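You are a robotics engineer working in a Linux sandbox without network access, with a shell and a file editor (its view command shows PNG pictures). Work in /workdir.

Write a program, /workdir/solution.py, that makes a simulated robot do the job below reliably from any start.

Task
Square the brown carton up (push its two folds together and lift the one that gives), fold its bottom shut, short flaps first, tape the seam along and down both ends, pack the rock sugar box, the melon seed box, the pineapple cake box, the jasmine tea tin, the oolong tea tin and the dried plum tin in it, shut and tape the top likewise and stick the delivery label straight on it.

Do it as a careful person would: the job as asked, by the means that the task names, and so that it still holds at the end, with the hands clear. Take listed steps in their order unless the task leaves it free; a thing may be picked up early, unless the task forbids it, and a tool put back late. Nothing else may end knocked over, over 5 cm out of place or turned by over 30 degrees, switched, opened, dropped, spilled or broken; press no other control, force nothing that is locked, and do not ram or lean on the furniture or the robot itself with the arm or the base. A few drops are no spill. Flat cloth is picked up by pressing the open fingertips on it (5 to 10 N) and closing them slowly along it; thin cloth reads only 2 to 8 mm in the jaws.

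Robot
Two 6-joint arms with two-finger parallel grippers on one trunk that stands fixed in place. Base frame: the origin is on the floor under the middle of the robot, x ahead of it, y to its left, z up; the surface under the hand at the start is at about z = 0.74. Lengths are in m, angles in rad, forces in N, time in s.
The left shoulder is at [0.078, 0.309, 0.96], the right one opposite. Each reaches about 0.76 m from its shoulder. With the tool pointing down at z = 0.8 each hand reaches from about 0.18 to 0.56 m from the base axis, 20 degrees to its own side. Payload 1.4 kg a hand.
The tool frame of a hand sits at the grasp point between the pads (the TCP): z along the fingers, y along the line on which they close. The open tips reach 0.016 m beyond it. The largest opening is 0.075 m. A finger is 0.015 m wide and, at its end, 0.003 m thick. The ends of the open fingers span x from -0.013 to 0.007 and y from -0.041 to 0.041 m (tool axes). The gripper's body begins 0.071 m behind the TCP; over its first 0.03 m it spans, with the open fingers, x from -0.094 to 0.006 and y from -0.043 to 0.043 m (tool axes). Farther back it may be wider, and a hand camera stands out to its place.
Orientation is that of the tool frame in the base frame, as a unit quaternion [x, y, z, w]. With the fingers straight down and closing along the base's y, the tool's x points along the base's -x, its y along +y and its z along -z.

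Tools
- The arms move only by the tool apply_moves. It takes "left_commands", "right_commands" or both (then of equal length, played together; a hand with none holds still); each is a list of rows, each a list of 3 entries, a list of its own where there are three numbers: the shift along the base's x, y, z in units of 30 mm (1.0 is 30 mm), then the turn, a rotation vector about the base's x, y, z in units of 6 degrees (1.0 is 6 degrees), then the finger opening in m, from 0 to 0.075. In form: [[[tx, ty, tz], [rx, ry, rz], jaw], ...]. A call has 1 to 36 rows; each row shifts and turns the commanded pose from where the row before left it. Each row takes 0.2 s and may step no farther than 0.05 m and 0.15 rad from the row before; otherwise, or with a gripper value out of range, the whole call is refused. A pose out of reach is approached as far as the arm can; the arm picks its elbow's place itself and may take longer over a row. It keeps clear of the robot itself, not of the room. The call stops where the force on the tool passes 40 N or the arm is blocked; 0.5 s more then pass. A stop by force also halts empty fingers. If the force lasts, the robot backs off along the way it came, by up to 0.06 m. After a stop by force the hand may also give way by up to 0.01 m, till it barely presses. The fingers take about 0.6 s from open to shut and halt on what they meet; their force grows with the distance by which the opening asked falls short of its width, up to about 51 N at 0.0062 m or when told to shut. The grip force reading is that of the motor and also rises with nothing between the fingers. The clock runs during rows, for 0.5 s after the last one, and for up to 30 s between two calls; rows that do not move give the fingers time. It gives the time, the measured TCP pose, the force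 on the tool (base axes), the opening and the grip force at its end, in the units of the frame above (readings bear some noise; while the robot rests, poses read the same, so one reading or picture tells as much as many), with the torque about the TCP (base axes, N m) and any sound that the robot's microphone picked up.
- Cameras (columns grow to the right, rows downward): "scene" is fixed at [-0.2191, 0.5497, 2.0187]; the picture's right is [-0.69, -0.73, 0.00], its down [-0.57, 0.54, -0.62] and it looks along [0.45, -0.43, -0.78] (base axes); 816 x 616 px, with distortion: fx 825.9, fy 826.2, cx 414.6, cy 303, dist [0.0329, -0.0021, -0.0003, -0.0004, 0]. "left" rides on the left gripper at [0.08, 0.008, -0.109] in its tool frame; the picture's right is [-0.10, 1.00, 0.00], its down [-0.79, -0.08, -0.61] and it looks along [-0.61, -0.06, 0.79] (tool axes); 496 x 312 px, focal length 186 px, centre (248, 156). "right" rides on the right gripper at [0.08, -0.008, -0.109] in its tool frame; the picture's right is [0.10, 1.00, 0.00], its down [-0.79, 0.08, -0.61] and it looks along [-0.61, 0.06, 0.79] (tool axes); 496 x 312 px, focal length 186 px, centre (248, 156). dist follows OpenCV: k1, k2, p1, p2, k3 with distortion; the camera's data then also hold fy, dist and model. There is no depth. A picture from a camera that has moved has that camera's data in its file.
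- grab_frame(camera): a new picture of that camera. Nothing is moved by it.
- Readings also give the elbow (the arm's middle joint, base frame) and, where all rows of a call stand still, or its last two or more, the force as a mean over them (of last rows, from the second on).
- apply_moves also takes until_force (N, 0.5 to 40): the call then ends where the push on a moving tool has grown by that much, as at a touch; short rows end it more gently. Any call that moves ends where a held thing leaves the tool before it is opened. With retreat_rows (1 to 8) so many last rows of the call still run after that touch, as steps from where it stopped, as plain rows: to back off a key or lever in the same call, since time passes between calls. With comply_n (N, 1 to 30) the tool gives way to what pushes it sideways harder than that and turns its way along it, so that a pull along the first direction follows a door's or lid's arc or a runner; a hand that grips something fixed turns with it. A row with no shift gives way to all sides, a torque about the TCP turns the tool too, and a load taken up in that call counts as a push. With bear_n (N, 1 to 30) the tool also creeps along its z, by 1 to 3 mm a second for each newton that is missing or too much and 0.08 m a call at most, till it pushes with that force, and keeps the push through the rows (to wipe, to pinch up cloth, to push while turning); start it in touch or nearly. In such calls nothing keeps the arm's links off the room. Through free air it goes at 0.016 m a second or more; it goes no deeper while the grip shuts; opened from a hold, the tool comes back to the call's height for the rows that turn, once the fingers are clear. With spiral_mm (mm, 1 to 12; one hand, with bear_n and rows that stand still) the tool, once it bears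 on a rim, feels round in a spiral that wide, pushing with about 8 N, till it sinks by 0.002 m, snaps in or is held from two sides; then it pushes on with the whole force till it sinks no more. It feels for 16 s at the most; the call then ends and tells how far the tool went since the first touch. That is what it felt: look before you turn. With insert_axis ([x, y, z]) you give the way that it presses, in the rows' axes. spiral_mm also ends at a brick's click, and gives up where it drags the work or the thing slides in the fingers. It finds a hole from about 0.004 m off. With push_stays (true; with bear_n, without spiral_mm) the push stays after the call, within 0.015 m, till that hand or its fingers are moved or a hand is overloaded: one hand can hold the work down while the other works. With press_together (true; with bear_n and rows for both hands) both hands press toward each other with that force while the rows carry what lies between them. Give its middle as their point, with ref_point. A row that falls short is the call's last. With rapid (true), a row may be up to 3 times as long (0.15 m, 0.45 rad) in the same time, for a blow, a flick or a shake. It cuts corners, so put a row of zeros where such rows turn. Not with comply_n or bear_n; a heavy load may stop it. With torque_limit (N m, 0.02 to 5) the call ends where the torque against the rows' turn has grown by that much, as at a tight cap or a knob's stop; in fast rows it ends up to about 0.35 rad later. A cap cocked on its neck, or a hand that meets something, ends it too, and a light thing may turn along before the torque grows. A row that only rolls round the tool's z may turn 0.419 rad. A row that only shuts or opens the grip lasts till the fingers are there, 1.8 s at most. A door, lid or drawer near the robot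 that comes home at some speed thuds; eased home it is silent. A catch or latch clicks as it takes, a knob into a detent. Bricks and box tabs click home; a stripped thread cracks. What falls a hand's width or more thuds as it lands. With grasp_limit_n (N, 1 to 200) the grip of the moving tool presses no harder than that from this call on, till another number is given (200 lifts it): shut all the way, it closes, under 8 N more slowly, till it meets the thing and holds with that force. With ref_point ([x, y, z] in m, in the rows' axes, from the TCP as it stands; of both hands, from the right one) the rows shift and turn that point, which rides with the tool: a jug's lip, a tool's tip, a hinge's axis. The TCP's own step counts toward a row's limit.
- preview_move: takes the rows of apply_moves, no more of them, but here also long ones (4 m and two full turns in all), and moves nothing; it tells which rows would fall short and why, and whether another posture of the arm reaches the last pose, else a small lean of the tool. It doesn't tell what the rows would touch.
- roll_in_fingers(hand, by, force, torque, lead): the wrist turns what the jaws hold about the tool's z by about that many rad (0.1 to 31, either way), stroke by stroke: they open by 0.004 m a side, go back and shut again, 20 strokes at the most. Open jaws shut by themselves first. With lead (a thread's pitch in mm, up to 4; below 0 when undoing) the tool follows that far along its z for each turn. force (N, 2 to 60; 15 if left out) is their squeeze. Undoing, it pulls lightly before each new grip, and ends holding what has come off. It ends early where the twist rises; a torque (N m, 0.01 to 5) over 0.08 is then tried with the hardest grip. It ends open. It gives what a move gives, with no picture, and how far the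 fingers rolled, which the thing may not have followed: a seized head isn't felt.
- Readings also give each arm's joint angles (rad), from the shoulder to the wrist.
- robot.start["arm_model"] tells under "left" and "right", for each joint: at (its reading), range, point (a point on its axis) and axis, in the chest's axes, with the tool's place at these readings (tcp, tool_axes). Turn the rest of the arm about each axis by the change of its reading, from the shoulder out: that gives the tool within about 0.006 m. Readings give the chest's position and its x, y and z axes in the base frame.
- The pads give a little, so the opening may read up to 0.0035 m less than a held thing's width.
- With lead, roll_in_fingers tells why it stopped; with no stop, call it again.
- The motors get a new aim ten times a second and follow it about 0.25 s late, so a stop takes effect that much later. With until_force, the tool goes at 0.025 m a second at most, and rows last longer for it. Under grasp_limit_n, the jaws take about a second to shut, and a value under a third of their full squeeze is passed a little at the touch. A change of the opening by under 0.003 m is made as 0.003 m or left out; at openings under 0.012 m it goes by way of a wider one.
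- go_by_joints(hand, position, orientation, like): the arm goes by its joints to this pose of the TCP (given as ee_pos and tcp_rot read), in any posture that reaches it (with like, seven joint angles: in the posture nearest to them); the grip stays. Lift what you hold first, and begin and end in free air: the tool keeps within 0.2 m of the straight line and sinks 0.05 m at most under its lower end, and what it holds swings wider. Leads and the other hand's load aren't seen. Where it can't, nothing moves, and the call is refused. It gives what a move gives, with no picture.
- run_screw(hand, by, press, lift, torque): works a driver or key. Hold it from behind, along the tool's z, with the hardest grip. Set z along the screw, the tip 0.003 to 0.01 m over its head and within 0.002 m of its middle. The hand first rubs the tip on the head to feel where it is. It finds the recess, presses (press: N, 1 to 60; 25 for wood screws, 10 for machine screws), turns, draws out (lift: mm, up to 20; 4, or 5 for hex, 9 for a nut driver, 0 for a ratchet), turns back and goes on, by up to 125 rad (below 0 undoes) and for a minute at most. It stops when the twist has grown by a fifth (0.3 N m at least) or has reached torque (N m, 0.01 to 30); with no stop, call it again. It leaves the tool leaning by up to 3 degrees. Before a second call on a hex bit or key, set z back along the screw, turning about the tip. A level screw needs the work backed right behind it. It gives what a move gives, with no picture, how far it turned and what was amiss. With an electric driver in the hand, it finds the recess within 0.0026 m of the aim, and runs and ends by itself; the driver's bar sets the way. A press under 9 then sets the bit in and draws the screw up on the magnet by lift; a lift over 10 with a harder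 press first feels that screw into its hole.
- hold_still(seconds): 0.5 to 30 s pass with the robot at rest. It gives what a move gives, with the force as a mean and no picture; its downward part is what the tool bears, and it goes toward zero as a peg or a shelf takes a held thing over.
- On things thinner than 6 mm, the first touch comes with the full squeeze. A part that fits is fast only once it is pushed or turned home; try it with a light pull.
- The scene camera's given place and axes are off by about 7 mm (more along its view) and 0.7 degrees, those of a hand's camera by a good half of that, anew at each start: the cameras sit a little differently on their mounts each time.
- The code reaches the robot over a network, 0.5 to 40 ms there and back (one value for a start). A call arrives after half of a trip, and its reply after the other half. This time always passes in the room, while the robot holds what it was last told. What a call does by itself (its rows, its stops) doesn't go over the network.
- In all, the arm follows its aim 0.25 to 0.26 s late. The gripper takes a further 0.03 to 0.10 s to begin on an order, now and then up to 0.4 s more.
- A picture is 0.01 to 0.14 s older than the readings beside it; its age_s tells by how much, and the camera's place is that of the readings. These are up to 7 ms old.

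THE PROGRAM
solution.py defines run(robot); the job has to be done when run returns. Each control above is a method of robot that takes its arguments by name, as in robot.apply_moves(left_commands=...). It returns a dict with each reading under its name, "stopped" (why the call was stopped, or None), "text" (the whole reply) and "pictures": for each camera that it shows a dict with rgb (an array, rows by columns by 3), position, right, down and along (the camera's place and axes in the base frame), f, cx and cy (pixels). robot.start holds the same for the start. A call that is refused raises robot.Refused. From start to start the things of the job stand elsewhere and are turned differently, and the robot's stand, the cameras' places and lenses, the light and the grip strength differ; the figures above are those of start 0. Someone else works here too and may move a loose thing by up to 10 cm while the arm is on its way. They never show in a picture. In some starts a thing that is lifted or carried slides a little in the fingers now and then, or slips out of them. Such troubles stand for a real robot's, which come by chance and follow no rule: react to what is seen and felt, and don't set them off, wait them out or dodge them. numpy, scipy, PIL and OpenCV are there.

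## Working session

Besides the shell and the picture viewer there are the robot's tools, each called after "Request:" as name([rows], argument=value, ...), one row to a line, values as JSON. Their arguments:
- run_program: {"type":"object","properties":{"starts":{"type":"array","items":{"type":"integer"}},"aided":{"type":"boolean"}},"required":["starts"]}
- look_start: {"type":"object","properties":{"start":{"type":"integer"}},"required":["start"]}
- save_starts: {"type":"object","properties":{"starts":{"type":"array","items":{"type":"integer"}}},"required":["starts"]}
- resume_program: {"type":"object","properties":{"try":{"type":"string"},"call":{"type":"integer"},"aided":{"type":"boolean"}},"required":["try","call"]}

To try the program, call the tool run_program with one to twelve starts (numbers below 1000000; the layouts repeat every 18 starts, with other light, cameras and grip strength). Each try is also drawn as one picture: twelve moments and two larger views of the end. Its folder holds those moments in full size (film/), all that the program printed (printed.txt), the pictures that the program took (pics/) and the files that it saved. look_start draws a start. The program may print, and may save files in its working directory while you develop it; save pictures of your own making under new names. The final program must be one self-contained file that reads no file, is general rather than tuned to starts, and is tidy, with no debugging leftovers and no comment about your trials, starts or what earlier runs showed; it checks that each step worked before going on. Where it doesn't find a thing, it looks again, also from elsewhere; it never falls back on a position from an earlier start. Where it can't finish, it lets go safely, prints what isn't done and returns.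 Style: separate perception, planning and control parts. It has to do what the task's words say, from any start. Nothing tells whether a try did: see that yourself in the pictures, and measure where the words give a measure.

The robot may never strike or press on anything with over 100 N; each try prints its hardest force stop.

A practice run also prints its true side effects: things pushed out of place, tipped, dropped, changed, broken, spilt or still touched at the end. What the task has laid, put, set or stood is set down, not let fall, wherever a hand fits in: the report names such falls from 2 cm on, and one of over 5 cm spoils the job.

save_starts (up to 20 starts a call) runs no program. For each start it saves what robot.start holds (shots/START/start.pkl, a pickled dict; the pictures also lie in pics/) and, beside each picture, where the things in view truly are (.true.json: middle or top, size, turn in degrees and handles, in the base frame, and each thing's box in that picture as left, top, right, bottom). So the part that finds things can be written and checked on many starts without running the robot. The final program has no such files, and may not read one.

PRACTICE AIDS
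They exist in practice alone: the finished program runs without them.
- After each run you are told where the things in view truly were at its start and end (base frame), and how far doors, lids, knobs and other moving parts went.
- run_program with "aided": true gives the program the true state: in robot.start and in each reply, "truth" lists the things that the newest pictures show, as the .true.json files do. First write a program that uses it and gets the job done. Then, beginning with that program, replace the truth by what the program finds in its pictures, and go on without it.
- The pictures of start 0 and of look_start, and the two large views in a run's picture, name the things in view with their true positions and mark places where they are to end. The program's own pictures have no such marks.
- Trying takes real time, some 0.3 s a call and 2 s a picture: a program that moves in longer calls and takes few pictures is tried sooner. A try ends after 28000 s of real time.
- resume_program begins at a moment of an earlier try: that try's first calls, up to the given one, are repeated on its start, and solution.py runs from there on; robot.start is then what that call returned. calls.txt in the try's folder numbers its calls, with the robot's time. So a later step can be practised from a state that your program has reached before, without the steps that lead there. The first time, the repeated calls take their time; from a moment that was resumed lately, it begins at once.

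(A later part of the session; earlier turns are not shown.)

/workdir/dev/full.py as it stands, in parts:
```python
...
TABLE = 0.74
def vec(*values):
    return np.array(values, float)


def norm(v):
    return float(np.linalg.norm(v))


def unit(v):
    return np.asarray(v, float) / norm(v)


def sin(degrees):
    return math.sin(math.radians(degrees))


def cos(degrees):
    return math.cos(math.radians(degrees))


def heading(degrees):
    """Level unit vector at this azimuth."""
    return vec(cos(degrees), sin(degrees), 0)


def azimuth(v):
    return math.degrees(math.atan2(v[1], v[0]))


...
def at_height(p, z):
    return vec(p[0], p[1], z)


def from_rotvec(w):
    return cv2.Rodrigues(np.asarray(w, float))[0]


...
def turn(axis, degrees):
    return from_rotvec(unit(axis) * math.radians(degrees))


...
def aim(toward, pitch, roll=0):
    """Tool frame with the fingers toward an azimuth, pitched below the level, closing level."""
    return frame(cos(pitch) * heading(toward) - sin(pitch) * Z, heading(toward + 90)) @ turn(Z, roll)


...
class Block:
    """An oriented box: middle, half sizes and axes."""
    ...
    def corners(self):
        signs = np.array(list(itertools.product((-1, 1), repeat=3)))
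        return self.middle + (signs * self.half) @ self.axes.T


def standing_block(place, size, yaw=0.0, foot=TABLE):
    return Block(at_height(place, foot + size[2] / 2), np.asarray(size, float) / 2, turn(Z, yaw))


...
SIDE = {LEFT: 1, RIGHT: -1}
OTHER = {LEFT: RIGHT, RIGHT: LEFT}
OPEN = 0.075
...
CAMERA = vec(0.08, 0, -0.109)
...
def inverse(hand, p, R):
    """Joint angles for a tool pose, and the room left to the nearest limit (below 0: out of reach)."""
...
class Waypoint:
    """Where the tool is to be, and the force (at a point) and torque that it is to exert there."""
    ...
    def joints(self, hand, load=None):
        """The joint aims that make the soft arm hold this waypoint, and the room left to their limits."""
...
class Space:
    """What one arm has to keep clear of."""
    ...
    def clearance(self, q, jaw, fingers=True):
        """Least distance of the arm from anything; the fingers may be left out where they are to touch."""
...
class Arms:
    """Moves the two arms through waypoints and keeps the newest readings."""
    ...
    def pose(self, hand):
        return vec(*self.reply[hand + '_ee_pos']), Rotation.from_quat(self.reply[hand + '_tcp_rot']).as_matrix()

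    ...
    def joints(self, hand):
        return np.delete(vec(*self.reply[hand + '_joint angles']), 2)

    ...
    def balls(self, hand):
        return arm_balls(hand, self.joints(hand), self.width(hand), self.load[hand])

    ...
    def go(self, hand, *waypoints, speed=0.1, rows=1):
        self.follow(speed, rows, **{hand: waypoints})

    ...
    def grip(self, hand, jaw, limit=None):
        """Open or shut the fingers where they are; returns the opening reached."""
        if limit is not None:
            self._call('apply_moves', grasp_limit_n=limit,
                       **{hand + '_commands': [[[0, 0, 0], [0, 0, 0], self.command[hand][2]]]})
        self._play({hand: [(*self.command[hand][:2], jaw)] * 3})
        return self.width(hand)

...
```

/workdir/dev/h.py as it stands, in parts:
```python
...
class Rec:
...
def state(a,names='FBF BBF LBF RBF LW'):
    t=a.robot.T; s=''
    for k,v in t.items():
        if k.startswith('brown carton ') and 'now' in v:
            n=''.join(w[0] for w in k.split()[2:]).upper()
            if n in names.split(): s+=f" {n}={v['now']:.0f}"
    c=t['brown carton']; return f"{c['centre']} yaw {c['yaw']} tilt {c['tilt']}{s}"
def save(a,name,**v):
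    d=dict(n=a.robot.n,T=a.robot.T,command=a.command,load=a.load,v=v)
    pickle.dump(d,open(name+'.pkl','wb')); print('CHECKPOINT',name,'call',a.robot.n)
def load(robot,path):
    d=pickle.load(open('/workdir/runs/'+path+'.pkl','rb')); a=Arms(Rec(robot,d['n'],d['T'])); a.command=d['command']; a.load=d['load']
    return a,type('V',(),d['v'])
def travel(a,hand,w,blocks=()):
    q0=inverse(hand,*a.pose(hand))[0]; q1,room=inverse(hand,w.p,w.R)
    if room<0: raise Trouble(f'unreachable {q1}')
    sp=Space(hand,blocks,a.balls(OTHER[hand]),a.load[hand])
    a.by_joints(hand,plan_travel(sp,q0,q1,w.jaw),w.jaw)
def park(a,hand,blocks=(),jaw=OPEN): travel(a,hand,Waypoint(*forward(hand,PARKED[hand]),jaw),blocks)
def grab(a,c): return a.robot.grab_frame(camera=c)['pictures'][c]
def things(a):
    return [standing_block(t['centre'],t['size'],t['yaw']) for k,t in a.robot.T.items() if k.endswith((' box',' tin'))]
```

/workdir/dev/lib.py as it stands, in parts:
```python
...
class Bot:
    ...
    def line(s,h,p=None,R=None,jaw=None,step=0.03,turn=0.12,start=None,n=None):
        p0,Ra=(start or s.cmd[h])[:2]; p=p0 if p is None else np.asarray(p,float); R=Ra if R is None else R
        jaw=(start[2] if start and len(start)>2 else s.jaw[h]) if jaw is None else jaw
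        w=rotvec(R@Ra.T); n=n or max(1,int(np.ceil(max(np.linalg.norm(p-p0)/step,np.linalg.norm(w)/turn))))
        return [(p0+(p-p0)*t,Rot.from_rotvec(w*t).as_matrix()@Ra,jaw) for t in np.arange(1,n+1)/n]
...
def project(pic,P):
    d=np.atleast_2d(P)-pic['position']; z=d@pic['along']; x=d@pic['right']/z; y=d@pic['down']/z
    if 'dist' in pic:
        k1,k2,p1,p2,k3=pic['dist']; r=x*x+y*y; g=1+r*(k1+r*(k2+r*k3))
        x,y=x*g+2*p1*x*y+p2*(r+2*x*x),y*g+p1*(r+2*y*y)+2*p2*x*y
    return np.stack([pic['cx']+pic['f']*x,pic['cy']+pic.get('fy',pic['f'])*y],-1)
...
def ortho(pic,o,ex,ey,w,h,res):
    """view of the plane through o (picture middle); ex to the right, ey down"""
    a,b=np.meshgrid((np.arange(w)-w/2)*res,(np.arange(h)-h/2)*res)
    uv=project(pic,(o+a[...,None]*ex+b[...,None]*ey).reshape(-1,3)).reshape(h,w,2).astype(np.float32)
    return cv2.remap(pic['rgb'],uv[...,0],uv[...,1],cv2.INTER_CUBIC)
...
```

Request:
resume_program(try="047_start0", call=355, aided=true)

```text
start 0: the program ran to its end; ended at 596 s after 4 calls; force stops 0; side effects: none; picture: runs/048_start0/film.png
truly, at the start (base frame, m): brown carton middle [0.411, -0.158, 0.742], turned -86.0 degrees; rock sugar box middle [0.603, 0.145, 0.758], turned 8.0 degrees; brown carton inside top [0.366, -0.162, 0.818], turned -86.0 degrees; melon seed box middle [0.45, 0.15, 0.759], turned 157.0 degrees; pineapple cake box middle [0.66, -0.007, 0.755], turned -118.0 degrees; jasmine tea tin middle [0.34, 0.171, 0.76], turned -101.0 degrees; oolong tea tin middle [0.47, 0.046, 0.76], turned 104.0 degrees; dried plum tin middle [0.544, 0.015, 0.757], turned -81.0 degrees; delivery label middle [0.629, -0.14, 0.815], turned -90.0 degrees; brown carton front bottom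 flap middle [0.322, -0.165, 0.742], turned to 0.0 degrees (shut 90.0, open 0.0); brown carton left bottom flap middle [0.324, -0.13, 0.748], turned to 0.0 degrees (shut 90.0, open 0.0); brown carton back bottom flap middle [0.333, -0.314, 0.751], turned to 0.0 degrees (shut 90.0, open 0.0); brown carton left wall middle [0.408, -0.123, 0.748], turned to 2.0 degrees (shut 90.0, open 0.0); brown carton back wall middle [0.422, -0.308, 0.751], turned to 178.0 degrees (shut 90.0, open 0.0); brown carton front top flap middle [0.5, -0.152, 0.742], turned to 0.0 degrees (shut 90.0, open 0.0); brown carton left top flap middle [0.493, -0.117, 0.748], turned to 0.0 degrees (shut 90.0, open 0.0)
truly, at the end (base frame, m): brown carton middle [0.495, -0.131, 0.792], turned -81.0 degrees; rock sugar box middle [0.603, 0.145, 0.758], turned 8.0 degrees; brown carton inside top [0.419, -0.143, 0.748], turned -81.0 degrees; melon seed box middle [0.449, 0.151, 0.759], turned 155.0 degrees; pineapple cake box middle [0.66, -0.007, 0.755], turned -118.0 degrees; jasmine tea tin middle [0.34, 0.171, 0.76], turned -101.0 degrees; oolong tea tin middle [0.482, 0.103, 0.76], turned 111.0 degrees; dried plum tin middle [0.58, 0.035, 0.757], turned -88.0 degrees; delivery label middle [0.629, -0.14, 0.815], turned -90.0 degrees; brown carton left top flap middle [0.402, -0.033, 0.877], turned to 0.1 degrees (shut 90.0, open 0.0); brown carton back top flap middle [0.344, -0.156, 0.881], turned to 1.3 degrees (shut 90.0, open 0.0); brown carton front top flap middle [0.495, -0.131, 0.881], turned to -0.9 degrees (shut 90.0, open 0.0); brown carton left wall middle [0.402, -0.033, 0.792], turned to 89.3 degrees (shut 90.0, open 0.0); brown carton back wall middle [0.343, -0.156, 0.792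], turned to 90.7 degrees (shut 90.0, open 0.0); brown carton right top flap middle [0.436, -0.254, 0.877], turned to -0.0 degrees (shut 90.0, open 0.0); brown carton left bottom flap middle [0.408, -0.071, 0.747], turned to 91.4 degrees (shut 90.0, open 0.0)
truly, parts that move: brown carton front bottom flap turns from 90 (shut) to 0 (open) degrees: 0 at the start, 0 to 90.2 on the way, 90.1 at the end; brown carton left bottom flap turns from 90 (shut) to 0 (open) degrees: 0 at the start, 0 to 93.6 on the way, 91.4 at the end; brown carton back bottom flap turns from 90 (shut) to 0 (open) degrees: 0 at the start, 0 to 90.1 on the way, 90 at the end; brown carton left wall turns from 90 (shut) to 0 (open) degrees: 2 at the start, 2 to 89.3 on the way, 89.3 at the end; brown carton back wall turns from 90 (shut) to 0 (open) degrees: 178 at the start, 90.7 to 178 on the way, 90.7 at the end; brown carton front top flap turns from 90 (shut) to 0 (open) degrees: 0 at the start, -0.9 to 0 on the way, -0.9 at the end; brown carton left top flap turns from 90 (shut) to 0 (open) degrees: 0 at the start, 0 to 0.2 on the way, 0.1 at the end; brown carton right wall turns from 90 (shut) to 0 (open) degrees: 89.3 at the start, 89.3 to 89.3 on the way, 89.3 at the end
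CHECKPOINT a call 358
[0.707 0.707 0.003]
unreachable [ 0.655  1.042  0.24   1.825  1.566 -0.131]
unreachable [ 0.728  0.805  0.646  1.692  1.536 -1.628]
unreachable [ 0.655  1.042  0.24   1.825  1.566 -0.131]
unreachable [ 0.728  0.805  0.646  1.692  1.536 -1.628]
unreachable [0.561 0.925 0.421 1.787 1.605 1.346]
```

```bash
cd /workdir; cat > solution.py <<'E'
import sys; sys.path.insert(0,'/workdir/dev')
from h import *
def run(robot):
    a,_=load(robot,'048_start0/a')
    box=[standing_block(vec(0.419,-0.143),(0.227,0.156,0.18),-81)]+things(a)
    M=vec(0.45,0.08,1.1)
    best=None
    for az in range(30,90,5):
        for pi in range(10,50,5):
            R=aim(az,pi,0); v=R@unit(vec(-0.55,0,0.83)); p=M-0.25*v-R@CAMERA
            room=inverse('right',p,R)[1]
            if room>0.1 and (best is None or abs(v[2])-v[1]<best[0]): best=(abs(v[2])-v[1],p,R,v)
    _,p,R,v=best; print(v)
    travel(a,'right',Waypoint(p,R,OPEN),box)
    for k,(roll,jaw) in enumerate(((0,0.06),(90,0.06),(-90,0.06),(90,0.0),(-90,0))):
        R=aim(azimuth(v)-90,25,roll); P=M-R@vec(-0.02,0,-0.07)
        try: travel(a,'left',Waypoint(P,R,jaw),box); a.grip('left',jaw); pic=grab(a,'right'); pickle.dump((pic,a.pose('left')),open(f'p{k}.pkl','wb'))
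        except Trouble as t: print(t)
E
```

```text
(no output)
```

Request:
resume_program(try="048_start0", call=358, aided=true)

```text
start 0: the program ran to its end; ended at 630 s after 16 calls; force stops 0; side effects: none; picture: runs/049_start0/film.png
truly, at the start (base frame, m): brown carton middle [0.411, -0.158, 0.742], turned -86.0 degrees; rock sugar box middle [0.603, 0.145, 0.758], turned 8.0 degrees; brown carton inside top [0.366, -0.162, 0.818], turned -86.0 degrees; melon seed box middle [0.45, 0.15, 0.759], turned 157.0 degrees; pineapple cake box middle [0.66, -0.007, 0.755], turned -118.0 degrees; jasmine tea tin middle [0.34, 0.171, 0.76], turned -101.0 degrees; oolong tea tin middle [0.47, 0.046, 0.76], turned 104.0 degrees; dried plum tin middle [0.544, 0.015, 0.757], turned -81.0 degrees; delivery label middle [0.629, -0.14, 0.815], turned -90.0 degrees; brown carton front bottom flap middle [0.322, -0.165, 0.742], turned to 0.0 degrees (shut 90.0, open 0.0); brown carton left bottom flap middle [0.324, -0.13, 0.748], turned to 0.0 degrees (shut 90.0, open 0.0); brown carton back bottom flap middle [0.333, -0.314, 0.751], turned to 0.0 degrees (shut 90.0, open 0.0); brown carton left wall middle [0.408, -0.123, 0.748], turned to 2.0 degrees (shut 90.0, open 0.0); brown carton back wall middle [0.422, -0.308, 0.751], turned to 178.0 degrees (shut 90.0, open 0.0); brown carton front top flap middle [0.5, -0.152, 0.742], turned to 0.0 degrees (shut 90.0, open 0.0); brown carton left top flap middle [0.493, -0.117, 0.748], turned to 0.0 degrees (shut 90.0, open 0.0)
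truly, at the end (base frame, m): brown carton middle [0.495, -0.131, 0.792], turned -81.0 degrees; rock sugar box middle [0.603, 0.145, 0.758], turned 8.0 degrees; brown carton inside top [0.419, -0.143, 0.748], turned -81.0 degrees; melon seed box middle [0.449, 0.151, 0.759], turned 155.0 degrees; pineapple cake box middle [0.66, -0.007, 0.755], turned -118.0 degrees; jasmine tea tin middle [0.34, 0.171, 0.76], turned -101.0 degrees; oolong tea tin middle [0.482, 0.103, 0.76], turned 111.0 degrees; dried plum tin middle [0.58, 0.035, 0.757], turned -88.0 degrees; delivery label middle [0.629, -0.14, 0.815], turned -90.0 degrees; brown carton left top flap middle [0.402, -0.033, 0.877], turned to 0.1 degrees (shut 90.0, open 0.0); brown carton front top flap middle [0.495, -0.131, 0.881], turned to -0.9 degrees (shut 90.0, open 0.0); brown carton back top flap middle [0.344, -0.156, 0.881], turned to 1.3 degrees (shut 90.0, open 0.0); brown carton right top flap middle [0.436, -0.254, 0.877], turned to -0.0 degrees (shut 90.0, open 0.0); brown carton left wall middle [0.402, -0.033, 0.792], turned to 89.3 degrees (shut 90.0, open 0.0); brown carton back wall middle [0.343, -0.156, 0.792], turned to 90.7 degrees (shut 90.0, open 0.0); brown carton left bottom flap middle [0.408, -0.071, 0.747], turned to 91.4 degrees (shut 90.0, open 0.0)
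truly, parts that move: brown carton front bottom flap turns from 90 (shut) to 0 (open) degrees: 0 at the start, 0 to 0 on the way, 0 at the end; brown carton left bottom flap turns from 90 (shut) to 0 (open) degrees: 0 at the start, 0 to 91.4 on the way, 91.4 at the end; brown carton back bottom flap turns from 90 (shut) to 0 (open) degrees: 0 at the start, 0 to 90 on the way, 90 at the end; brown carton left wall turns from 90 (shut) to 0 (open) degrees: 2 at the start, 2 to 89.3 on the way, 89.3 at the end; brown carton back wall turns from 90 (shut) to 0 (open) degrees: 178 at the start, 90.7 to 178 on the way, 90.7 at the end; brown carton front top flap turns from 90 (shut) to 0 (open) degrees: 0 at the start, -0.9 to 0 on the way, -0.9 at the end; brown carton left top flap turns from 90 (shut) to 0 (open) degrees: 0 at the start, 0 to 0.1 on the way, 0.1 at the end; brown carton right top flap turns from 90 (shut) to 0 (open) degrees: -0 at the start, -0 to -0 on the way, -0 at the end
[ 0.087  0.996 -0.026]
```

```bash
cd /workdir; cat > /tmp/k.py <<'E'
import sys; sys.path.insert(0,'/workdir/dev')
from lib import ortho,project
from h import *
ims=[]
for k in (0,1,2,3):
    pic,(p,R)=pickle.load(open(f'runs/049_start0/p{k}.pkl','rb'))
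    ax=R[:,0] if k==0 else R[:,1]
    o=p+R@(vec(-0.01,0,-0.09) if k==0 else vec(-0.01,0,-0.09))
    res=0.0006; im=ortho(pic,o,ax,R[:,2],400,420,res)[:,:,::-1].copy(); im=(255*(im/255.)**0.45).astype(np.uint8)
    x0=-0.01 if k==0 else 0
    for x in np.arange(-0.12,0.121,0.02):
        u=int(200+(x-x0)/res); cv2.line(im,(u,0),(u,8 if abs(x)>1e-6 else 420),(0,255,255),1); cv2.putText(im,f'{x*100:.0f}',(u-6,20),0,0.35,(0,255,255))
    for z in np.arange(-0.2,0.03,0.02):
        u=int(210+(z+0.09)/res); cv2.line(im,(0,u),(8 if abs(z)>1e-6 else 400,u),(0,255,255),1); cv2.putText(im,f'{z*100:.0f}',(10,u+4),0,0.35,(0,255,255))
    ims.append(im); print(R.T@(pic['position']-p))
cv2.imwrite('v/a.png',np.hstack(ims))
E
python3 /tmp/k.py
```

```text
[-0.024 -0.257 -0.066]
[-0.278  0.002 -0.065]
[ 0.239  0.008 -0.054]
[-0.279  0.004 -0.064]
```

View /workdir/v/a.png

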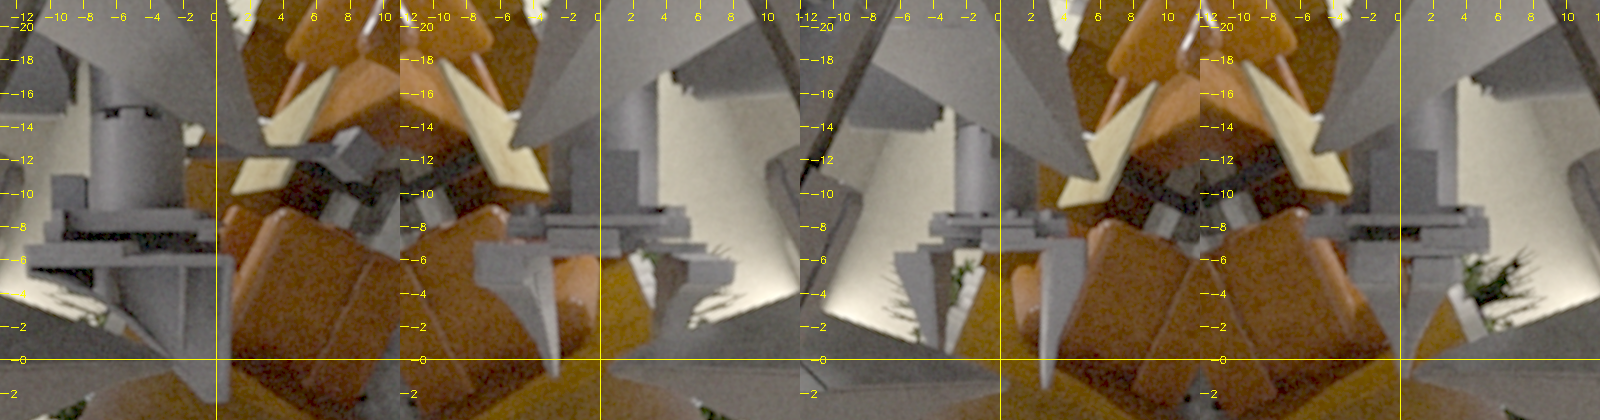

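```bash
cd /workdir; cat > /tmp/k.py <<'E'
import sys; sys.path.insert(0,'/workdir/dev')
from h import *
print('z   r:',[round(r,2) for r in np.arange(0.25,0.76,0.05)])
for z in (0.77,0.8,0.85,0.9,0.95,0.98):
    out=[]
    for r in np.arange(0.25,0.76,0.05):
        ok=[p for p in range(0,131,2) if inverse('left',vec(0.06+r,0.3,z),aim(0,p))[1]>0.03]
        out.append(f'{ok[0]}-{ok[-1]}' if ok else '-')
    print(z,*[f'{o:>7}' for o in out])
E
python3 /tmp/k.py; cat > solution.py <<'E'
import sys; sys.path.insert(0,'/workdir/dev')
from h import *
def cf(a):
    c=a.robot.T['brown carton']; e=heading(c['yaw']); f=np.cross(Z,e); return at_height(vec(*c['centre'])-0.0765*f,TABLE),e,f
def run(robot):
    a,_=load(robot,'048_start0/a'); C,e,f=cf(a); h='right'
    box=[standing_block(vec(0.419,-0.143),(0.227,0.156,0.18),-81)]+things(a)
    az=azimuth(-e)
    def W(x,y,z,pitch,jaw): return Waypoint(C-x*e+y*f+z*Z,aim(az,pitch),jaw)
    travel(a,h,W(0.04,0,0.22,70,0.03),box); grab(a,h)
    a.go(h,W(0.04,0,0.15,70,0.03),W(0.035,0,0.12,70,0.03)); a.go(h,W(0.035,0,0.05,70,0.03),speed=0.05); grab(a,h); print(cf(a)[0]-C,state(a,''))
    save(a,'a')
    def rel(): c=cf(a); d=a.pose(h)[0]-c[0]; return (np.array([-d@c[1],d@c[2]])*1e3).round(), round(azimuth(c[1]))
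    for jaw in (0.03,0.06):
        a.grip(h,jaw)
        for y in (0.045,-0.045,0):
            a.go(h,W(0.035,y,0.05,70,jaw),speed=0.04); print(jaw,y,rel())
    a.grip(h,0.03)
    for x in (0.085,-0.015,0.035):
        a.go(h,W(x,0,0.05,70,0.03),speed=0.04); print(x,rel())
    grab(a,'scene')
E
```

```text
z   r: [np.float64(0.25), np.float64(0.3), np.float64(0.35), np.float64(0.4), np.float64(0.45), np.float64(0.5), np.float64(0.55), np.float64(0.6), np.float64(0.65), np.float64(0.7), np.float64(0.75)]
0.77  46-130  32-128  26-118  22-110   16-98   12-86    6-74    0-62    0-50    0-36    0-10
0.8  44-130  30-126  22-116  18-108   14-98    8-84    4-74    0-62    0-50    0-36    0-14
0.85  38-130  28-120  16-112  12-104    8-94    4-82    0-70    0-60    0-48    0-34    0-16
0.9  28-120  20-112   8-106    6-98    2-90    0-78    0-68    0-56    0-44    0-32    0-14
0.95  16-108  12-104    0-98    0-90    0-84    0-74    0-62    0-52    0-40    0-28    0-12
0.98   8-100    6-96    0-92    0-86    0-80    0-70    0-60    0-48    0-38    0-26    0-10
```

Request:
resume_program(try="048_start0", call=358, aided=true)

```text
start 0: the program ran to its end; ended at 624 s after 18 calls; force stops 0; side effects: tea carton left top is still touched; picture: runs/050_start0/film.png
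truly, at the start (base frame, m): brown carton middle [0.411, -0.158, 0.742], turned -86.0 degrees; rock sugar box middle [0.603, 0.145, 0.758], turned 8.0 degrees; brown carton inside top [0.366, -0.162, 0.818], turned -86.0 degrees; melon seed box middle [0.45, 0.15, 0.759], turned 157.0 degrees; pineapple cake box middle [0.66, -0.007, 0.755], turned -118.0 degrees; jasmine tea tin middle [0.34, 0.171, 0.76], turned -101.0 degrees; oolong tea tin middle [0.47, 0.046, 0.76], turned 104.0 degrees; dried plum tin middle [0.544, 0.015, 0.757], turned -81.0 degrees; delivery label middle [0.629, -0.14, 0.815], turned -90.0 degrees; brown carton front bottom flap middle [0.322, -0.165, 0.742], turned to 0.0 degrees (shut 90.0, open 0.0); brown carton left bottom flap middle [0.324, -0.13, 0.748], turned to 0.0 degrees (shut 90.0, open 0.0); brown carton back bottom flap middle [0.333, -0.314, 0.751], turned to 0.0 degrees (shut 90.0, open 0.0); brown carton left wall middle [0.408, -0.123, 0.748], turned to 2.0 degrees (shut 90.0, open 0.0); brown carton back wall middle [0.422, -0.308, 0.751], turned to 178.0 degrees (shut 90.0, open 0.0); brown carton front top flap middle [0.5, -0.152, 0.742], turned to 0.0 degrees (shut 90.0, open 0.0); brown carton left top flap middle [0.493, -0.117, 0.748], turned to 0.0 degrees (shut 90.0, open 0.0)
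truly, at the end (base frame, m): brown carton middle [0.49, -0.14, 0.793], turned -82.0 degrees; rock sugar box middle [0.603, 0.145, 0.758], turned 8.0 degrees; brown carton inside top [0.414, -0.151, 0.748], turned -82.0 degrees; melon seed box middle [0.449, 0.151, 0.759], turned 155.0 degrees; pineapple cake box middle [0.66, -0.007, 0.755], turned -118.0 degrees; jasmine tea tin middle [0.34, 0.171, 0.76], turned -101.0 degrees; oolong tea tin middle [0.482, 0.103, 0.76], turned 111.0 degrees; dried plum tin middle [0.58, 0.035, 0.757], turned -88.0 degrees; delivery label middle [0.629, -0.14, 0.815], turned -90.0 degrees; brown carton left bottom flap middle [0.404, -0.079, 0.746], turned to 91.1 degrees (shut 90.0, open 0.0); brown carton front bottom flap middle [0.452, -0.146, 0.742], turned to 90.1 degrees (shut 90.0, open 0.0); brown carton back bottom flap middle [0.376, -0.158, 0.742], turned to 89.9 degrees (shut 90.0, open 0.0); brown carton left wall middle [0.398, -0.041, 0.792], turned to 89.3 degrees (shut 90.0, open 0.0); brown carton back wall middle [0.338, -0.163, 0.792], turned to 90.7 degrees (shut 90.0, open 0.0); brown carton left top flap middle [0.398, -0.041, 0.877], turned to -0.1 degrees (shut 90.0, open 0.0); brown carton right bottom flap middle [0.424, -0.225, 0.746], turned to 89.8 degrees (shut 90.0, open 0.0)
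truly, parts that move: brown carton front bottom flap turns from 90 (shut) to 0 (open) degrees: 0 at the start, 0 to 90.1 on the way, 90.1 at the end; brown carton left bottom flap turns from 90 (shut) to 0 (open) degrees: 0 at the start, 0 to 91.4 on the way, 91.1 at the end; brown carton back bottom flap turns from 90 (shut) to 0 (open) degrees: 0 at the start, 0 to 90 on the way, 89.9 at the end; brown carton left wall turns from 90 (shut) to 0 (open) degrees: 2 at the start, 2 to 89.3 on the way, 89.3 at the end; brown carton back wall turns from 90 (shut) to 0 (open) degrees: 178 at the start, 90.7 to 178 on the way, 90.7 at the end; brown carton front top flap turns from 90 (shut) to 0 (open) degrees: 0 at the start, -0.9 to 0 on the way, -0.9 at the end; brown carton left top flap turns from 90 (shut) to 0 (open) degrees: 0 at the start, -0.1 to 0.1 on the way, -0.1 at the end; brown carton right top flap turns from 90 (shut) to 0 (open) degrees: -0 at the start, -0 to -0 on the way, -0 at the end
[0. 0. 0.] [0.495, -0.131, 0.792] yaw -81.0 tilt 90
CHECKPOINT a call 363
0.03 0.045 (array([32., 32.]), -82)
0.03 -0.045 (array([ 29., -35.]), -78)
0.03 0 (array([29.,  8.]), -78)
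0.06 0.045 (array([24., 19.]), -83)
0.06 -0.045 (array([ 27., -21.]), -81)
0.06 0 (array([27., 19.]), -81)
0.085 (array([40., 21.]), -82)
-0.015 (array([24., 12.]), -85)
0.035 (array([39.,  4.]), -82)
```

```bash
cd /workdir
cat > solution.py <<'E'
import sys; sys.path.insert(0,'/workdir/dev')
from h import *
def run(robot):
    a=Arms(Rec(robot)); rng=np.random.default_rng(1)
    keep=[standing_block(vec(0.5,-0.1),(0.9,1.4,0.09)),standing_block(vec(0.95,-0.1),(0.5,1.4,0.35))]
    park(a,'left',keep); park(a,'right',keep); out=[]
    def shot(c):
        r=a.robot.grab_frame(camera=c); out.append(dict(cam=c,pic=r['pictures'][c],truth=r['truth'],q={h:a.joints(h) for h in SIDE},pose={h:a.pose(h) for h in SIDE},cmd=dict(a.command)))
    shot('scene'); T=a.robot.T
    M=np.mean([t['centre'] for k,t in T.items() if k.endswith((' box',' tin'))],0)+vec(0,-0.08,0)
    for h in SIDE:
        n=0
        while n<26:
            R=aim(rng.uniform(-110,110),rng.uniform(10,100),rng.uniform(-100,100)); p=vec(rng.uniform(0.2,0.6),rng.uniform(-0.45,0.35),rng.uniform(0.85,1.05))
            q,room=inverse(h,p,R)
            if room<0.08: continue
            d=R.T@(M-p)-CAMERA; al=d@vec(-0.61,0,0.79); dn=d@vec(-0.79,0,-0.61)
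            if al<0.1 or norm(d)>0.5 or abs(d[1]/al)>0.7 or not -0.6<dn/al<-0.1: continue
            if Space(h,keep,a.balls(OTHER[h])).clearance(q,OPEN)<0.01: continue
            travel(a,h,Waypoint(p,R,OPEN),keep); a.grip(h,OPEN); shot(h); n+=1
        park(a,h,keep)
    pickle.dump(out,open('cal.pkl','wb'))
E
```

```text
(no output)
```

Request:
run_program(starts=[0,3,8], aided=true)

```text
start 0: the program ran to its end; ended at 229 s after 161 calls; force stops 0; side effects: none; picture: runs/051_start0/film.png
truly, at the start (base frame, m): brown carton middle [0.411, -0.158, 0.742], turned -86.0 degrees; rock sugar box middle [0.603, 0.145, 0.758], turned 8.0 degrees; brown carton inside top [0.366, -0.162, 0.818], turned -86.0 degrees; melon seed box middle [0.45, 0.15, 0.759], turned 157.0 degrees; pineapple cake box middle [0.66, -0.007, 0.755], turned -118.0 degrees; jasmine tea tin middle [0.34, 0.171, 0.76], turned -101.0 degrees; oolong tea tin middle [0.47, 0.046, 0.76], turned 104.0 degrees; dried plum tin middle [0.544, 0.015, 0.757], turned -81.0 degrees; delivery label middle [0.629, -0.14, 0.815], turned -90.0 degrees; brown carton front bottom flap middle [0.322, -0.165, 0.742], turned to 0.0 degrees (shut 90.0, open 0.0); brown carton left bottom flap middle [0.324, -0.13, 0.748], turned to 0.0 degrees (shut 90.0, open 0.0); brown carton back bottom flap middle [0.333, -0.314, 0.751], turned to 0.0 degrees (shut 90.0, open 0.0); brown carton left wall middle [0.408, -0.123, 0.748], turned to 2.0 degrees (shut 90.0, open 0.0); brown carton back wall middle [0.422, -0.308, 0.751], turned to 178.0 degrees (shut 90.0, open 0.0); brown carton front top flap middle [0.5, -0.152, 0.742], turned to 0.0 degrees (shut 90.0, open 0.0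); brown carton left top flap middle [0.493, -0.117, 0.748], turned to 0.0 degrees (shut 90.0, open 0.0)
truly, at the end (base frame, m): brown carton middle [0.411, -0.158, 0.742], turned -86.0 degrees; rock sugar box middle [0.603, 0.145, 0.758], turned 8.0 degrees; brown carton inside top [0.366, -0.162, 0.818], turned -86.0 degrees; melon seed box middle [0.45, 0.15, 0.759], turned 157.0 degrees; pineapple cake box middle [0.66, -0.007, 0.755], turned -118.0 degrees; jasmine tea tin middle [0.34, 0.171, 0.76], turned -101.0 degrees; oolong tea tin middle [0.47, 0.046, 0.76], turned 104.0 degrees; dried plum tin middle [0.544, 0.015, 0.757], turned -81.0 degrees; delivery label middle [0.629, -0.14, 0.815], turned -90.0 degrees; brown carton back bottom flap middle [0.333, -0.314, 0.751], turned to 0.0 degrees (shut 90.0, open 0.0); brown carton back wall middle [0.422, -0.308, 0.751], turned to 178.0 degrees (shut 90.0, open 0.0); red tape gun middle [0.433, -0.603, 0.769], turned 5.0 degrees
truly, parts that move: brown carton front bottom flap turns from 90 (shut) to 0 (open) degrees: 0 at the start, 0 to 0 on the way, 0 at the end; brown carton left bottom flap turns from 90 (shut) to 0 (open) degrees: 0 at the start, 0 to 0 on the way, 0 at the end; brown carton back bottom flap turns from 90 (shut) to 0 (open) degrees: 0 at the start, 0 to 0 on the way, 0 at the end; brown carton left wall turns from 90 (shut) to 0 (open) degrees: 2 at the start, 2 to 2 on the way, 2 at the end; brown carton back wall turns from 90 (shut) to 0 (open) degrees: 178 at the start, 178 to 178 on the way, 178 at the end; brown carton front top flap turns from 90 (shut) to 0 (open) degrees: 0 at the start, 0 to 0 on the way, 0 at the end; brown carton left top flap turns from 90 (shut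) to 0 (open) degrees: 0 at the start, 0 to 0 on the way, 0 at the end; brown carton back top flap turns from 90 (shut) to 0 (open) degrees: 0 at the start, 0 to 0 on the way, 0 at the end

start 3: the program ran to its end; ended at 224 s after 161 calls; force stops 0; side effects: none; picture: runs/051_start3/film.png
truly, at the start (base frame, m): brown carton middle [0.397, -0.243, 0.742], turned -83.0 degrees; rock sugar box middle [0.328, 0.072, 0.758], turned -166.0 degrees; brown carton inside top [0.353, -0.249, 0.818], turned -83.0 degrees; melon seed box middle [0.606, 0.113, 0.759], turned 10.0 degrees; pineapple cake box middle [0.278, 0.156, 0.755], turned 96.0 degrees; jasmine tea tin middle [0.472, 0.11, 0.76], turned -86.0 degrees; oolong tea tin middle [0.4, -0.057, 0.76], turned 161.0 degrees; dried plum tin middle [0.507, 0.021, 0.757], turned -114.0 degrees; delivery label middle [0.669, -0.084, 0.815], turned -70.0 degrees; brown carton left bottom flap middle [0.308, -0.219, 0.748], turned to 0.0 degrees (shut 90.0, open 0.0); brown carton front bottom flap middle [0.309, -0.254, 0.742], turned to 0.0 degrees (shut 90.0, open 0.0); brown carton left wall middle [0.392, -0.209, 0.748], turned to 2.0 degrees (shut 90.0, open 0.0); brown carton back bottom flap middle [0.327, -0.403, 0.751], turned to 0.0 degrees (shut 90.0, open 0.0); brown carton left top flap middle [0.477, -0.198, 0.748], turned to 0.0 degrees (shut 90.0, open 0.0); brown carton front top flap middle [0.485, -0.233, 0.742], turned to 0.0 degrees (shut 90.0, open 0.0); brown carton back wall middle [0.415, -0.392, 0.751], turned to 178.0 degrees (shut 90.0, open 0.0)
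truly, at the end (base frame, m): brown carton middle [0.397, -0.243, 0.742], turned -83.0 degrees; rock sugar box middle [0.328, 0.072, 0.758], turned -166.0 degrees; brown carton inside top [0.353, -0.249, 0.818], turned -83.0 degrees; melon seed box middle [0.606, 0.113, 0.759], turned 10.0 degrees; pineapple cake box middle [0.278, 0.156, 0.755], turned 96.0 degrees; jasmine tea tin middle [0.472, 0.11, 0.76], turned -86.0 degrees; oolong tea tin middle [0.4, -0.057, 0.76], turned 161.0 degrees; dried plum tin middle [0.507, 0.021, 0.757], turned -114.0 degrees; delivery label middle [0.669, -0.084, 0.815], turned -70.0 degrees; brown carton back bottom flap middle [0.327, -0.403, 0.751], turned to 0.0 degrees (shut 90.0, open 0.0); brown carton back wall middle [0.415, -0.392, 0.751], turned to 178.0 degrees (shut 90.0, open 0.0); brown carton front bottom flap middle [0.309, -0.254, 0.742], turned to 0.0 degrees (shut 90.0, open 0.0)
truly, parts that move: brown carton left bottom flap turns from 90 (shut) to 0 (open) degrees: 0 at the start, 0 to 0 on the way, 0 at the end; brown carton front bottom flap turns from 90 (shut) to 0 (open) degrees: 0 at the start, 0 to 0 on the way, 0 at the end; brown carton left wall turns from 90 (shut) to 0 (open) degrees: 2 at the start, 2 to 2 on the way, 2 at the end; brown carton back bottom flap turns from 90 (shut) to 0 (open) degrees: 0 at the start, 0 to 0 on the way, 0 at the end; brown carton left top flap turns from 90 (shut) to 0 (open) degrees: 0 at the start, 0 to 0 on the way, 0 at the end; brown carton front top flap turns from 90 (shut) to 0 (open) degrees: 0 at the start, 0 to 0 on the way, 0 at the end; brown carton back wall turns from 90 (shut) to 0 (open) degrees: 178 at the start, 178 to 178 on the way, 178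 at the end; brown carton back top flap turns from 90 (shut) to 0 (open) degrees: 0 at the start, 0 to 0 on the way, 0 at the end

start 8: the program ran to its end; ended at 212 s after 161 calls; force stops 0; side effects: none; picture: runs/051_start8/film.png
truly, at the start (base frame, m): brown carton middle [0.462, -0.264, 0.742], turned -76.0 degrees; rock sugar box middle [0.32, 0.11, 0.758], turned 168.0 degrees; brown carton inside top [0.419, -0.275, 0.818], turned -76.0 degrees; melon seed box middle [0.404, 0.1, 0.759], turned 29.0 degrees; pineapple cake box middle [0.562, -0.067, 0.755], turned -32.0 degrees; jasmine tea tin middle [0.327, -0.097, 0.76], turned -25.0 degrees; oolong tea tin middle [0.43, -0.012, 0.76], turned 105.0 degrees; dried plum tin middle [0.616, 0.062, 0.757], turned 104.0 degrees; delivery label middle [0.667, -0.195, 0.815], turned -121.0 degrees; brown carton left bottom flap middle [0.371, -0.251, 0.748], turned to 0.0 degrees (shut 90.0, open 0.0); brown carton front bottom flap middle [0.376, -0.286, 0.742], turned to 0.0 degrees (shut 90.0, open 0.0); brown carton left wall middle [0.453, -0.23, 0.748], turned to 2.0 degrees (shut 90.0, open 0.0); brown carton back bottom flap middle [0.413, -0.431, 0.751], turned to 0.0 degrees (shut 90.0, open 0.0); brown carton back wall middle [0.499, -0.409, 0.751], turned to 178.0 degrees (shut 90.0, open 0.0); brown carton left top flap middle [0.536, -0.209, 0.748], turned to 0.0 degrees (shut 90.0, open 0.0); brown carton front top flap middle [0.548, -0.242, 0.742], turned to 0.0 degrees (shut 90.0, open 0.0)
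truly, at the end (base frame, m): brown carton middle [0.462, -0.264, 0.742], turned -76.0 degrees; rock sugar box middle [0.32, 0.11, 0.758], turned 168.0 degrees; brown carton inside top [0.419, -0.275, 0.818], turned -76.0 degrees; melon seed box middle [0.404, 0.1, 0.759], turned 29.0 degrees; pineapple cake box middle [0.562, -0.067, 0.755], turned -32.0 degrees; jasmine tea tin middle [0.327, -0.097, 0.76], turned -25.0 degrees; oolong tea tin middle [0.43, -0.012, 0.76], turned 105.0 degrees; dried plum tin middle [0.616, 0.062, 0.757], turned 104.0 degrees; delivery label middle [0.667, -0.195, 0.815], turned -121.0 degrees; brown carton back bottom flap middle [0.413, -0.431, 0.751], turned to 0.0 degrees (shut 90.0, open 0.0); brown carton front bottom flap middle [0.376, -0.286, 0.742], turned to 0.0 degrees (shut 90.0, open 0.0); brown carton left bottom flap middle [0.371, -0.251, 0.748], turned to 0.0 degrees (shut 90.0, open 0.0); brown carton back wall middle [0.499, -0.409, 0.751], turned to 178.0 degrees (shut 90.0, open 0.0)
truly, parts that move: brown carton left bottom flap turns from 90 (shut) to 0 (open) degrees: 0 at the start, 0 to 0 on the way, 0 at the end; brown carton front bottom flap turns from 90 (shut) to 0 (open) degrees: 0 at the start, 0 to 0 on the way, 0 at the end; brown carton left wall turns from 90 (shut) to 0 (open) degrees: 2 at the start, 2 to 2 on the way, 2 at the end; brown carton back bottom flap turns from 90 (shut) to 0 (open) degrees: 0 at the start, 0 to 0 on the way, 0 at the end; brown carton back wall turns from 90 (shut) to 0 (open) degrees: 178 at the start, 178 to 178 on the way, 178 at the end; brown carton left top flap turns from 90 (shut) to 0 (open) degrees: 0 at the start, 0 to 0 on the way, 0 at the end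; brown carton front top flap turns from 90 (shut) to 0 (open) degrees: 0 at the start, 0 to 0 on the way, 0 at the end; brown carton back top flap turns from 90 (shut) to 0 (open) degrees: 0 at the start, 0 to 0 on the way, 0 at the end
```

```bash
cd /workdir; cat > dev/cal.py <<'E'
import sys; sys.path.insert(0,'/workdir/dev')
from h import *
from scipy.optimize import least_squares
def pts(t):
    c=vec(*t['centre']); s=vec(*t['size']); R=turn(Z,t['yaw'])
    if t['name'].endswith('tin'):
        a=np.linspace(0,2*np.pi,40); ring=np.column_stack([np.cos(a),np.sin(a),0*a])*s[0]/2
        return np.vstack([c+ring+Z*s[2]/2,c+ring-Z*s[2]/2])
    return Block(c,s/2,R).corners()
def proj(pic,pos,Rc,P):
    d=(P-pos)@Rc; return np.column_stack([pic['cx']+pic['f']*d[:,0]/d[:,2],pic['cy']+pic['f']*d[:,1]/d[:,2]])
def boxes(o):
    out=[]
    for t in o['truth']:
        if t['name'].endswith((' box',' tin','label')) and 'box' in t:
            b=t['box']
            if b[0]>1 and b[1]>1 and b[2]<494 and b[3]<310: out.append((pts(t),np.array(b,float)))
    return out
def resid(o,B,pos,Rc):
    r=[]
    for P,b in B:
        uv=proj(o['pic'],pos,Rc,P); r.append(np.r_[uv.min(0),uv.max(0)]-b-OFF)
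    return np.concatenate(r)
OFF=vec(0,0,0,0)
def camR(pic): return np.column_stack([pic['right'],pic['down'],pic['along']])
if __name__=='__main__':
  for s in (0,):
    D=pickle.load(open(f'/workdir/runs/051_start{s}/cal.pkl','rb')); allr=[]
    for o in D[1:]:
        B=boxes(o)
        if len(B)<4: continue
        pic=o['pic']; p,R=o['pose'][o['cam']]
        def f(x):
            E=from_rotvec(x[3:]); return np.r_[resid(o,B,p+x[:3]+E@(pic['position']-p),E@camR(pic)),x[:3]/0.05]
        x=np.zeros(6)
        for sc in (5,1,0.5): x=least_squares(f,x,loss='cauchy',f_scale=sc,x_scale=0.01).x
        r=f(x)[:-3]; allr.append(r.reshape(-1,4))
        print(o['cam'][0],len(B),'q',o['q'][o['cam']].round(1),'d',(x[:3]*1e3).round(),'tool rot',np.degrees(R.T@x[3:]).round(1),'base',np.degrees(x[3:]).round(1),round(np.median(abs(r)),2))
    print(np.median(np.vstack(allr),0))
E
python3 dev/cal.py
```

```text
Traceback (most recent call last):
  File "/workdir/dev/cal.py", line 39, in <module>
    print(np.median(np.vstack(allr),0))
                    ~~~~~~~~~^^^^^^
    return _nx.concatenate(arrs, 0, dtype=dtype, casting=casting)
           ~~~~~~~~~~~~~~~^^^^^^^^^^^^^^^^^^^^^^^^^^^^^^^^^^^^^^^
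ValueError: need at least one array to concatenate
```

```bash
cd /workdir; python3 - <<'E'
import pickle
D=pickle.load(open('runs/051_start0/cal.pkl','rb'))
print(D[3]['truth'][:3]); print(len(D))
E
ls runs/051_start0/pics | head -5; python3 dev/mont.py $(ls runs/051_start0/pics/*left.png | head -6) $(ls runs/051_start0/pics/*right.png | head -3) -c 3 -s 0.8
```

```text
[{'name': 'brown carton', 'centre': [0.411, -0.158, 0.742], 'size': [0.22, 0.101, 0.004], 'yaw': -86.0, 'tilt': 0, 'foot_top_z': [0.74, 0.743]}, {'name': 'rock sugar box', 'centre': [0.603, 0.145, 0.758], 'size': [0.048, 0.066, 0.036], 'yaw': 8.0, 'tilt': 0, 'foot_top_z': [0.74, 0.776]}, {'name': 'brown carton inside', 'top': [0.366, -0.162, 0.818], 'size': [0.208, 0.138], 'yaw': -86.0}]
53
000_left.json
000_left.png
000_right.json
000_right.png
000_scene.json
```

View /workdir/v/a.png

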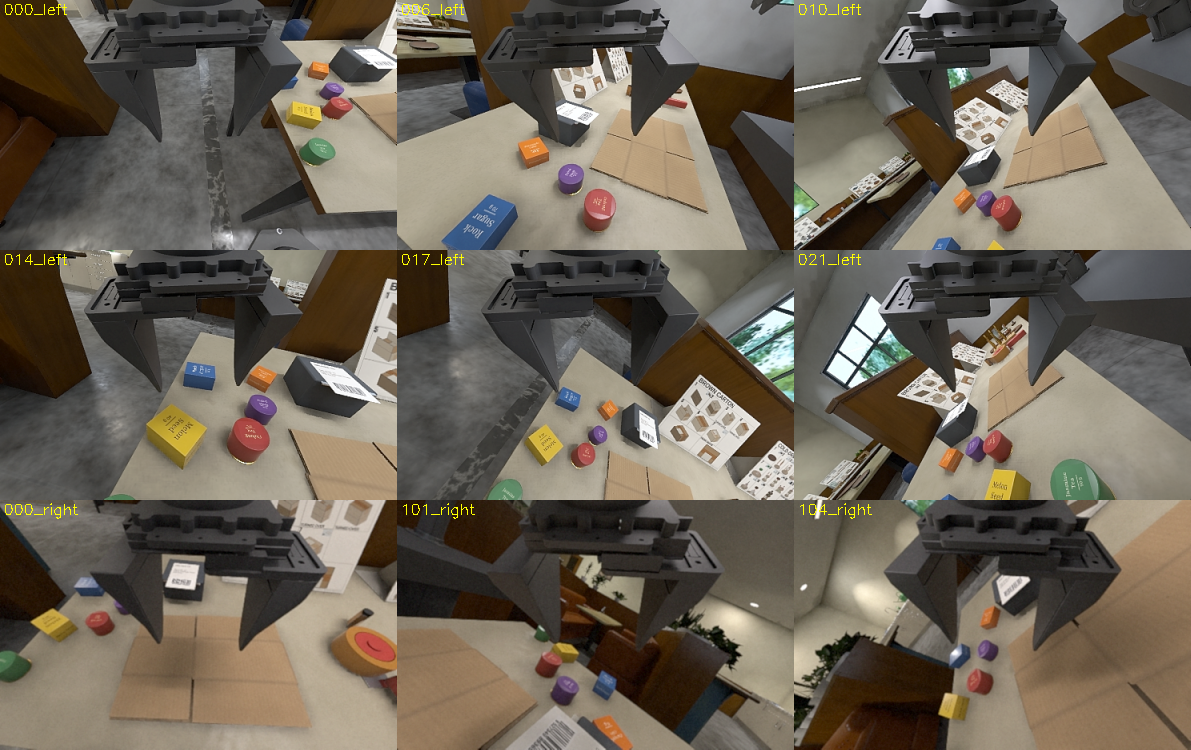

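```bash
cd /workdir; cat > /tmp/k.py <<'E'
import json,glob,cv2,numpy as np,collections
S=collections.defaultdict(list)
for s in range(18):
  for cam in ('scene','left','right'):
    f=f'shots/{s}/pics/000_{cam}'; im=cv2.imread(f+'.png'); hsv=cv2.cvtColor(cv2.GaussianBlur(im,(0,0),0.8).astype(np.float32)/255,cv2.COLOR_BGR2HSV)
    for t in json.load(open(f+'.true.json'))['things']:
        n=t['name']
        if 'box' not in t or not (n.endswith((' box',' tin','label','back wall'))): continue
        x0,y0,x1,y1=t['box']
        if min(x1-x0,y1-y0)<18: continue
        w,h=(x1-x0)//4,(y1-y0)//4; p=hsv[y0+h:y1-h,x0+w:x1-w].reshape(-1,3).copy(); p[:,0]=(p[:,0]+30)%360-30
        if np.median(p[:,2])<0.15 or (np.median(p[:,1])<0.2 and 'label' not in n): continue
        S[n].append(np.median(p,0))
        if n.endswith('sugar box') or n.endswith('plum tin'):
            p=hsv[max(0,y0-12):y1+12,max(0,x0-12):x1+12].reshape(-1,3); p=p[(p[:,1]<0.45)&(p[:,0]>20)&(p[:,0]<90)&(p[:,2]>0.25)]
            if len(p)>100: S['table'].append(np.median(p,0))
np.set_printoptions(precision=2,suppress=True)
for n,v in S.items():
    v=np.array(v); print(f'{n:24}',len(v),*[np.percentile(v[:,i],[0,10,50,90,100]) for i in range(3)])
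E
python3 /tmp/k.py; python3 dev/mont.py $(for s in 1 3 5 7 9 10 12 13 16; do echo shots/$s/pics/000_scene.png; done) -c 3 -s 0.55 -g 1
```

```text
rock sugar box           50 [211.51 214.42 216.33 218.34 223.81] [0.24 0.4  0.54 0.62 0.71] [0.22 0.37 0.46 0.6  0.66]
table                    91 [34.44 37.24 42.86 55.38 85.71] [0.1  0.13 0.23 0.28 0.39] [0.33 0.35 0.43 0.61 0.81]
melon seed box           44 [41.11 42.53 44.94 47.52 51.95] [0.46 0.64 0.77 0.82 0.87] [0.24 0.5  0.63 0.78 0.91]
pineapple cake box       44 [18.65 20.48 22.44 24.55 26.46] [0.36 0.62 0.74 0.81 0.84] [0.3  0.48 0.67 0.77 0.92]
oolong tea tin           40 [ 0.99  3.54  5.64  7.82 13.85] [0.21 0.62 0.68 0.72 0.74] [0.26 0.3  0.46 0.55 0.71]
dried plum tin           41 [259.5  266.78 276.   288.46 302.86] [0.35 0.36 0.42 0.47 0.49] [0.16 0.25 0.33 0.42 0.47]
delivery label           49 [ 15.    22.05  40.   191.54 248.57] [0.   0.01 0.06 0.12 0.25] [0.56 0.67 0.83 0.98 1.  ]
brown carton back wall   35 [27.95 29.23 31.94 33.96 42.47] [0.3  0.4  0.44 0.5  0.59] [0.17 0.42 0.54 0.62 0.69]
jasmine tea tin          49 [102.22 108.   123.33 134.64 141.95] [0.32 0.36 0.41 0.44 0.48] [0.18 0.25 0.36 0.43 0.51]
```

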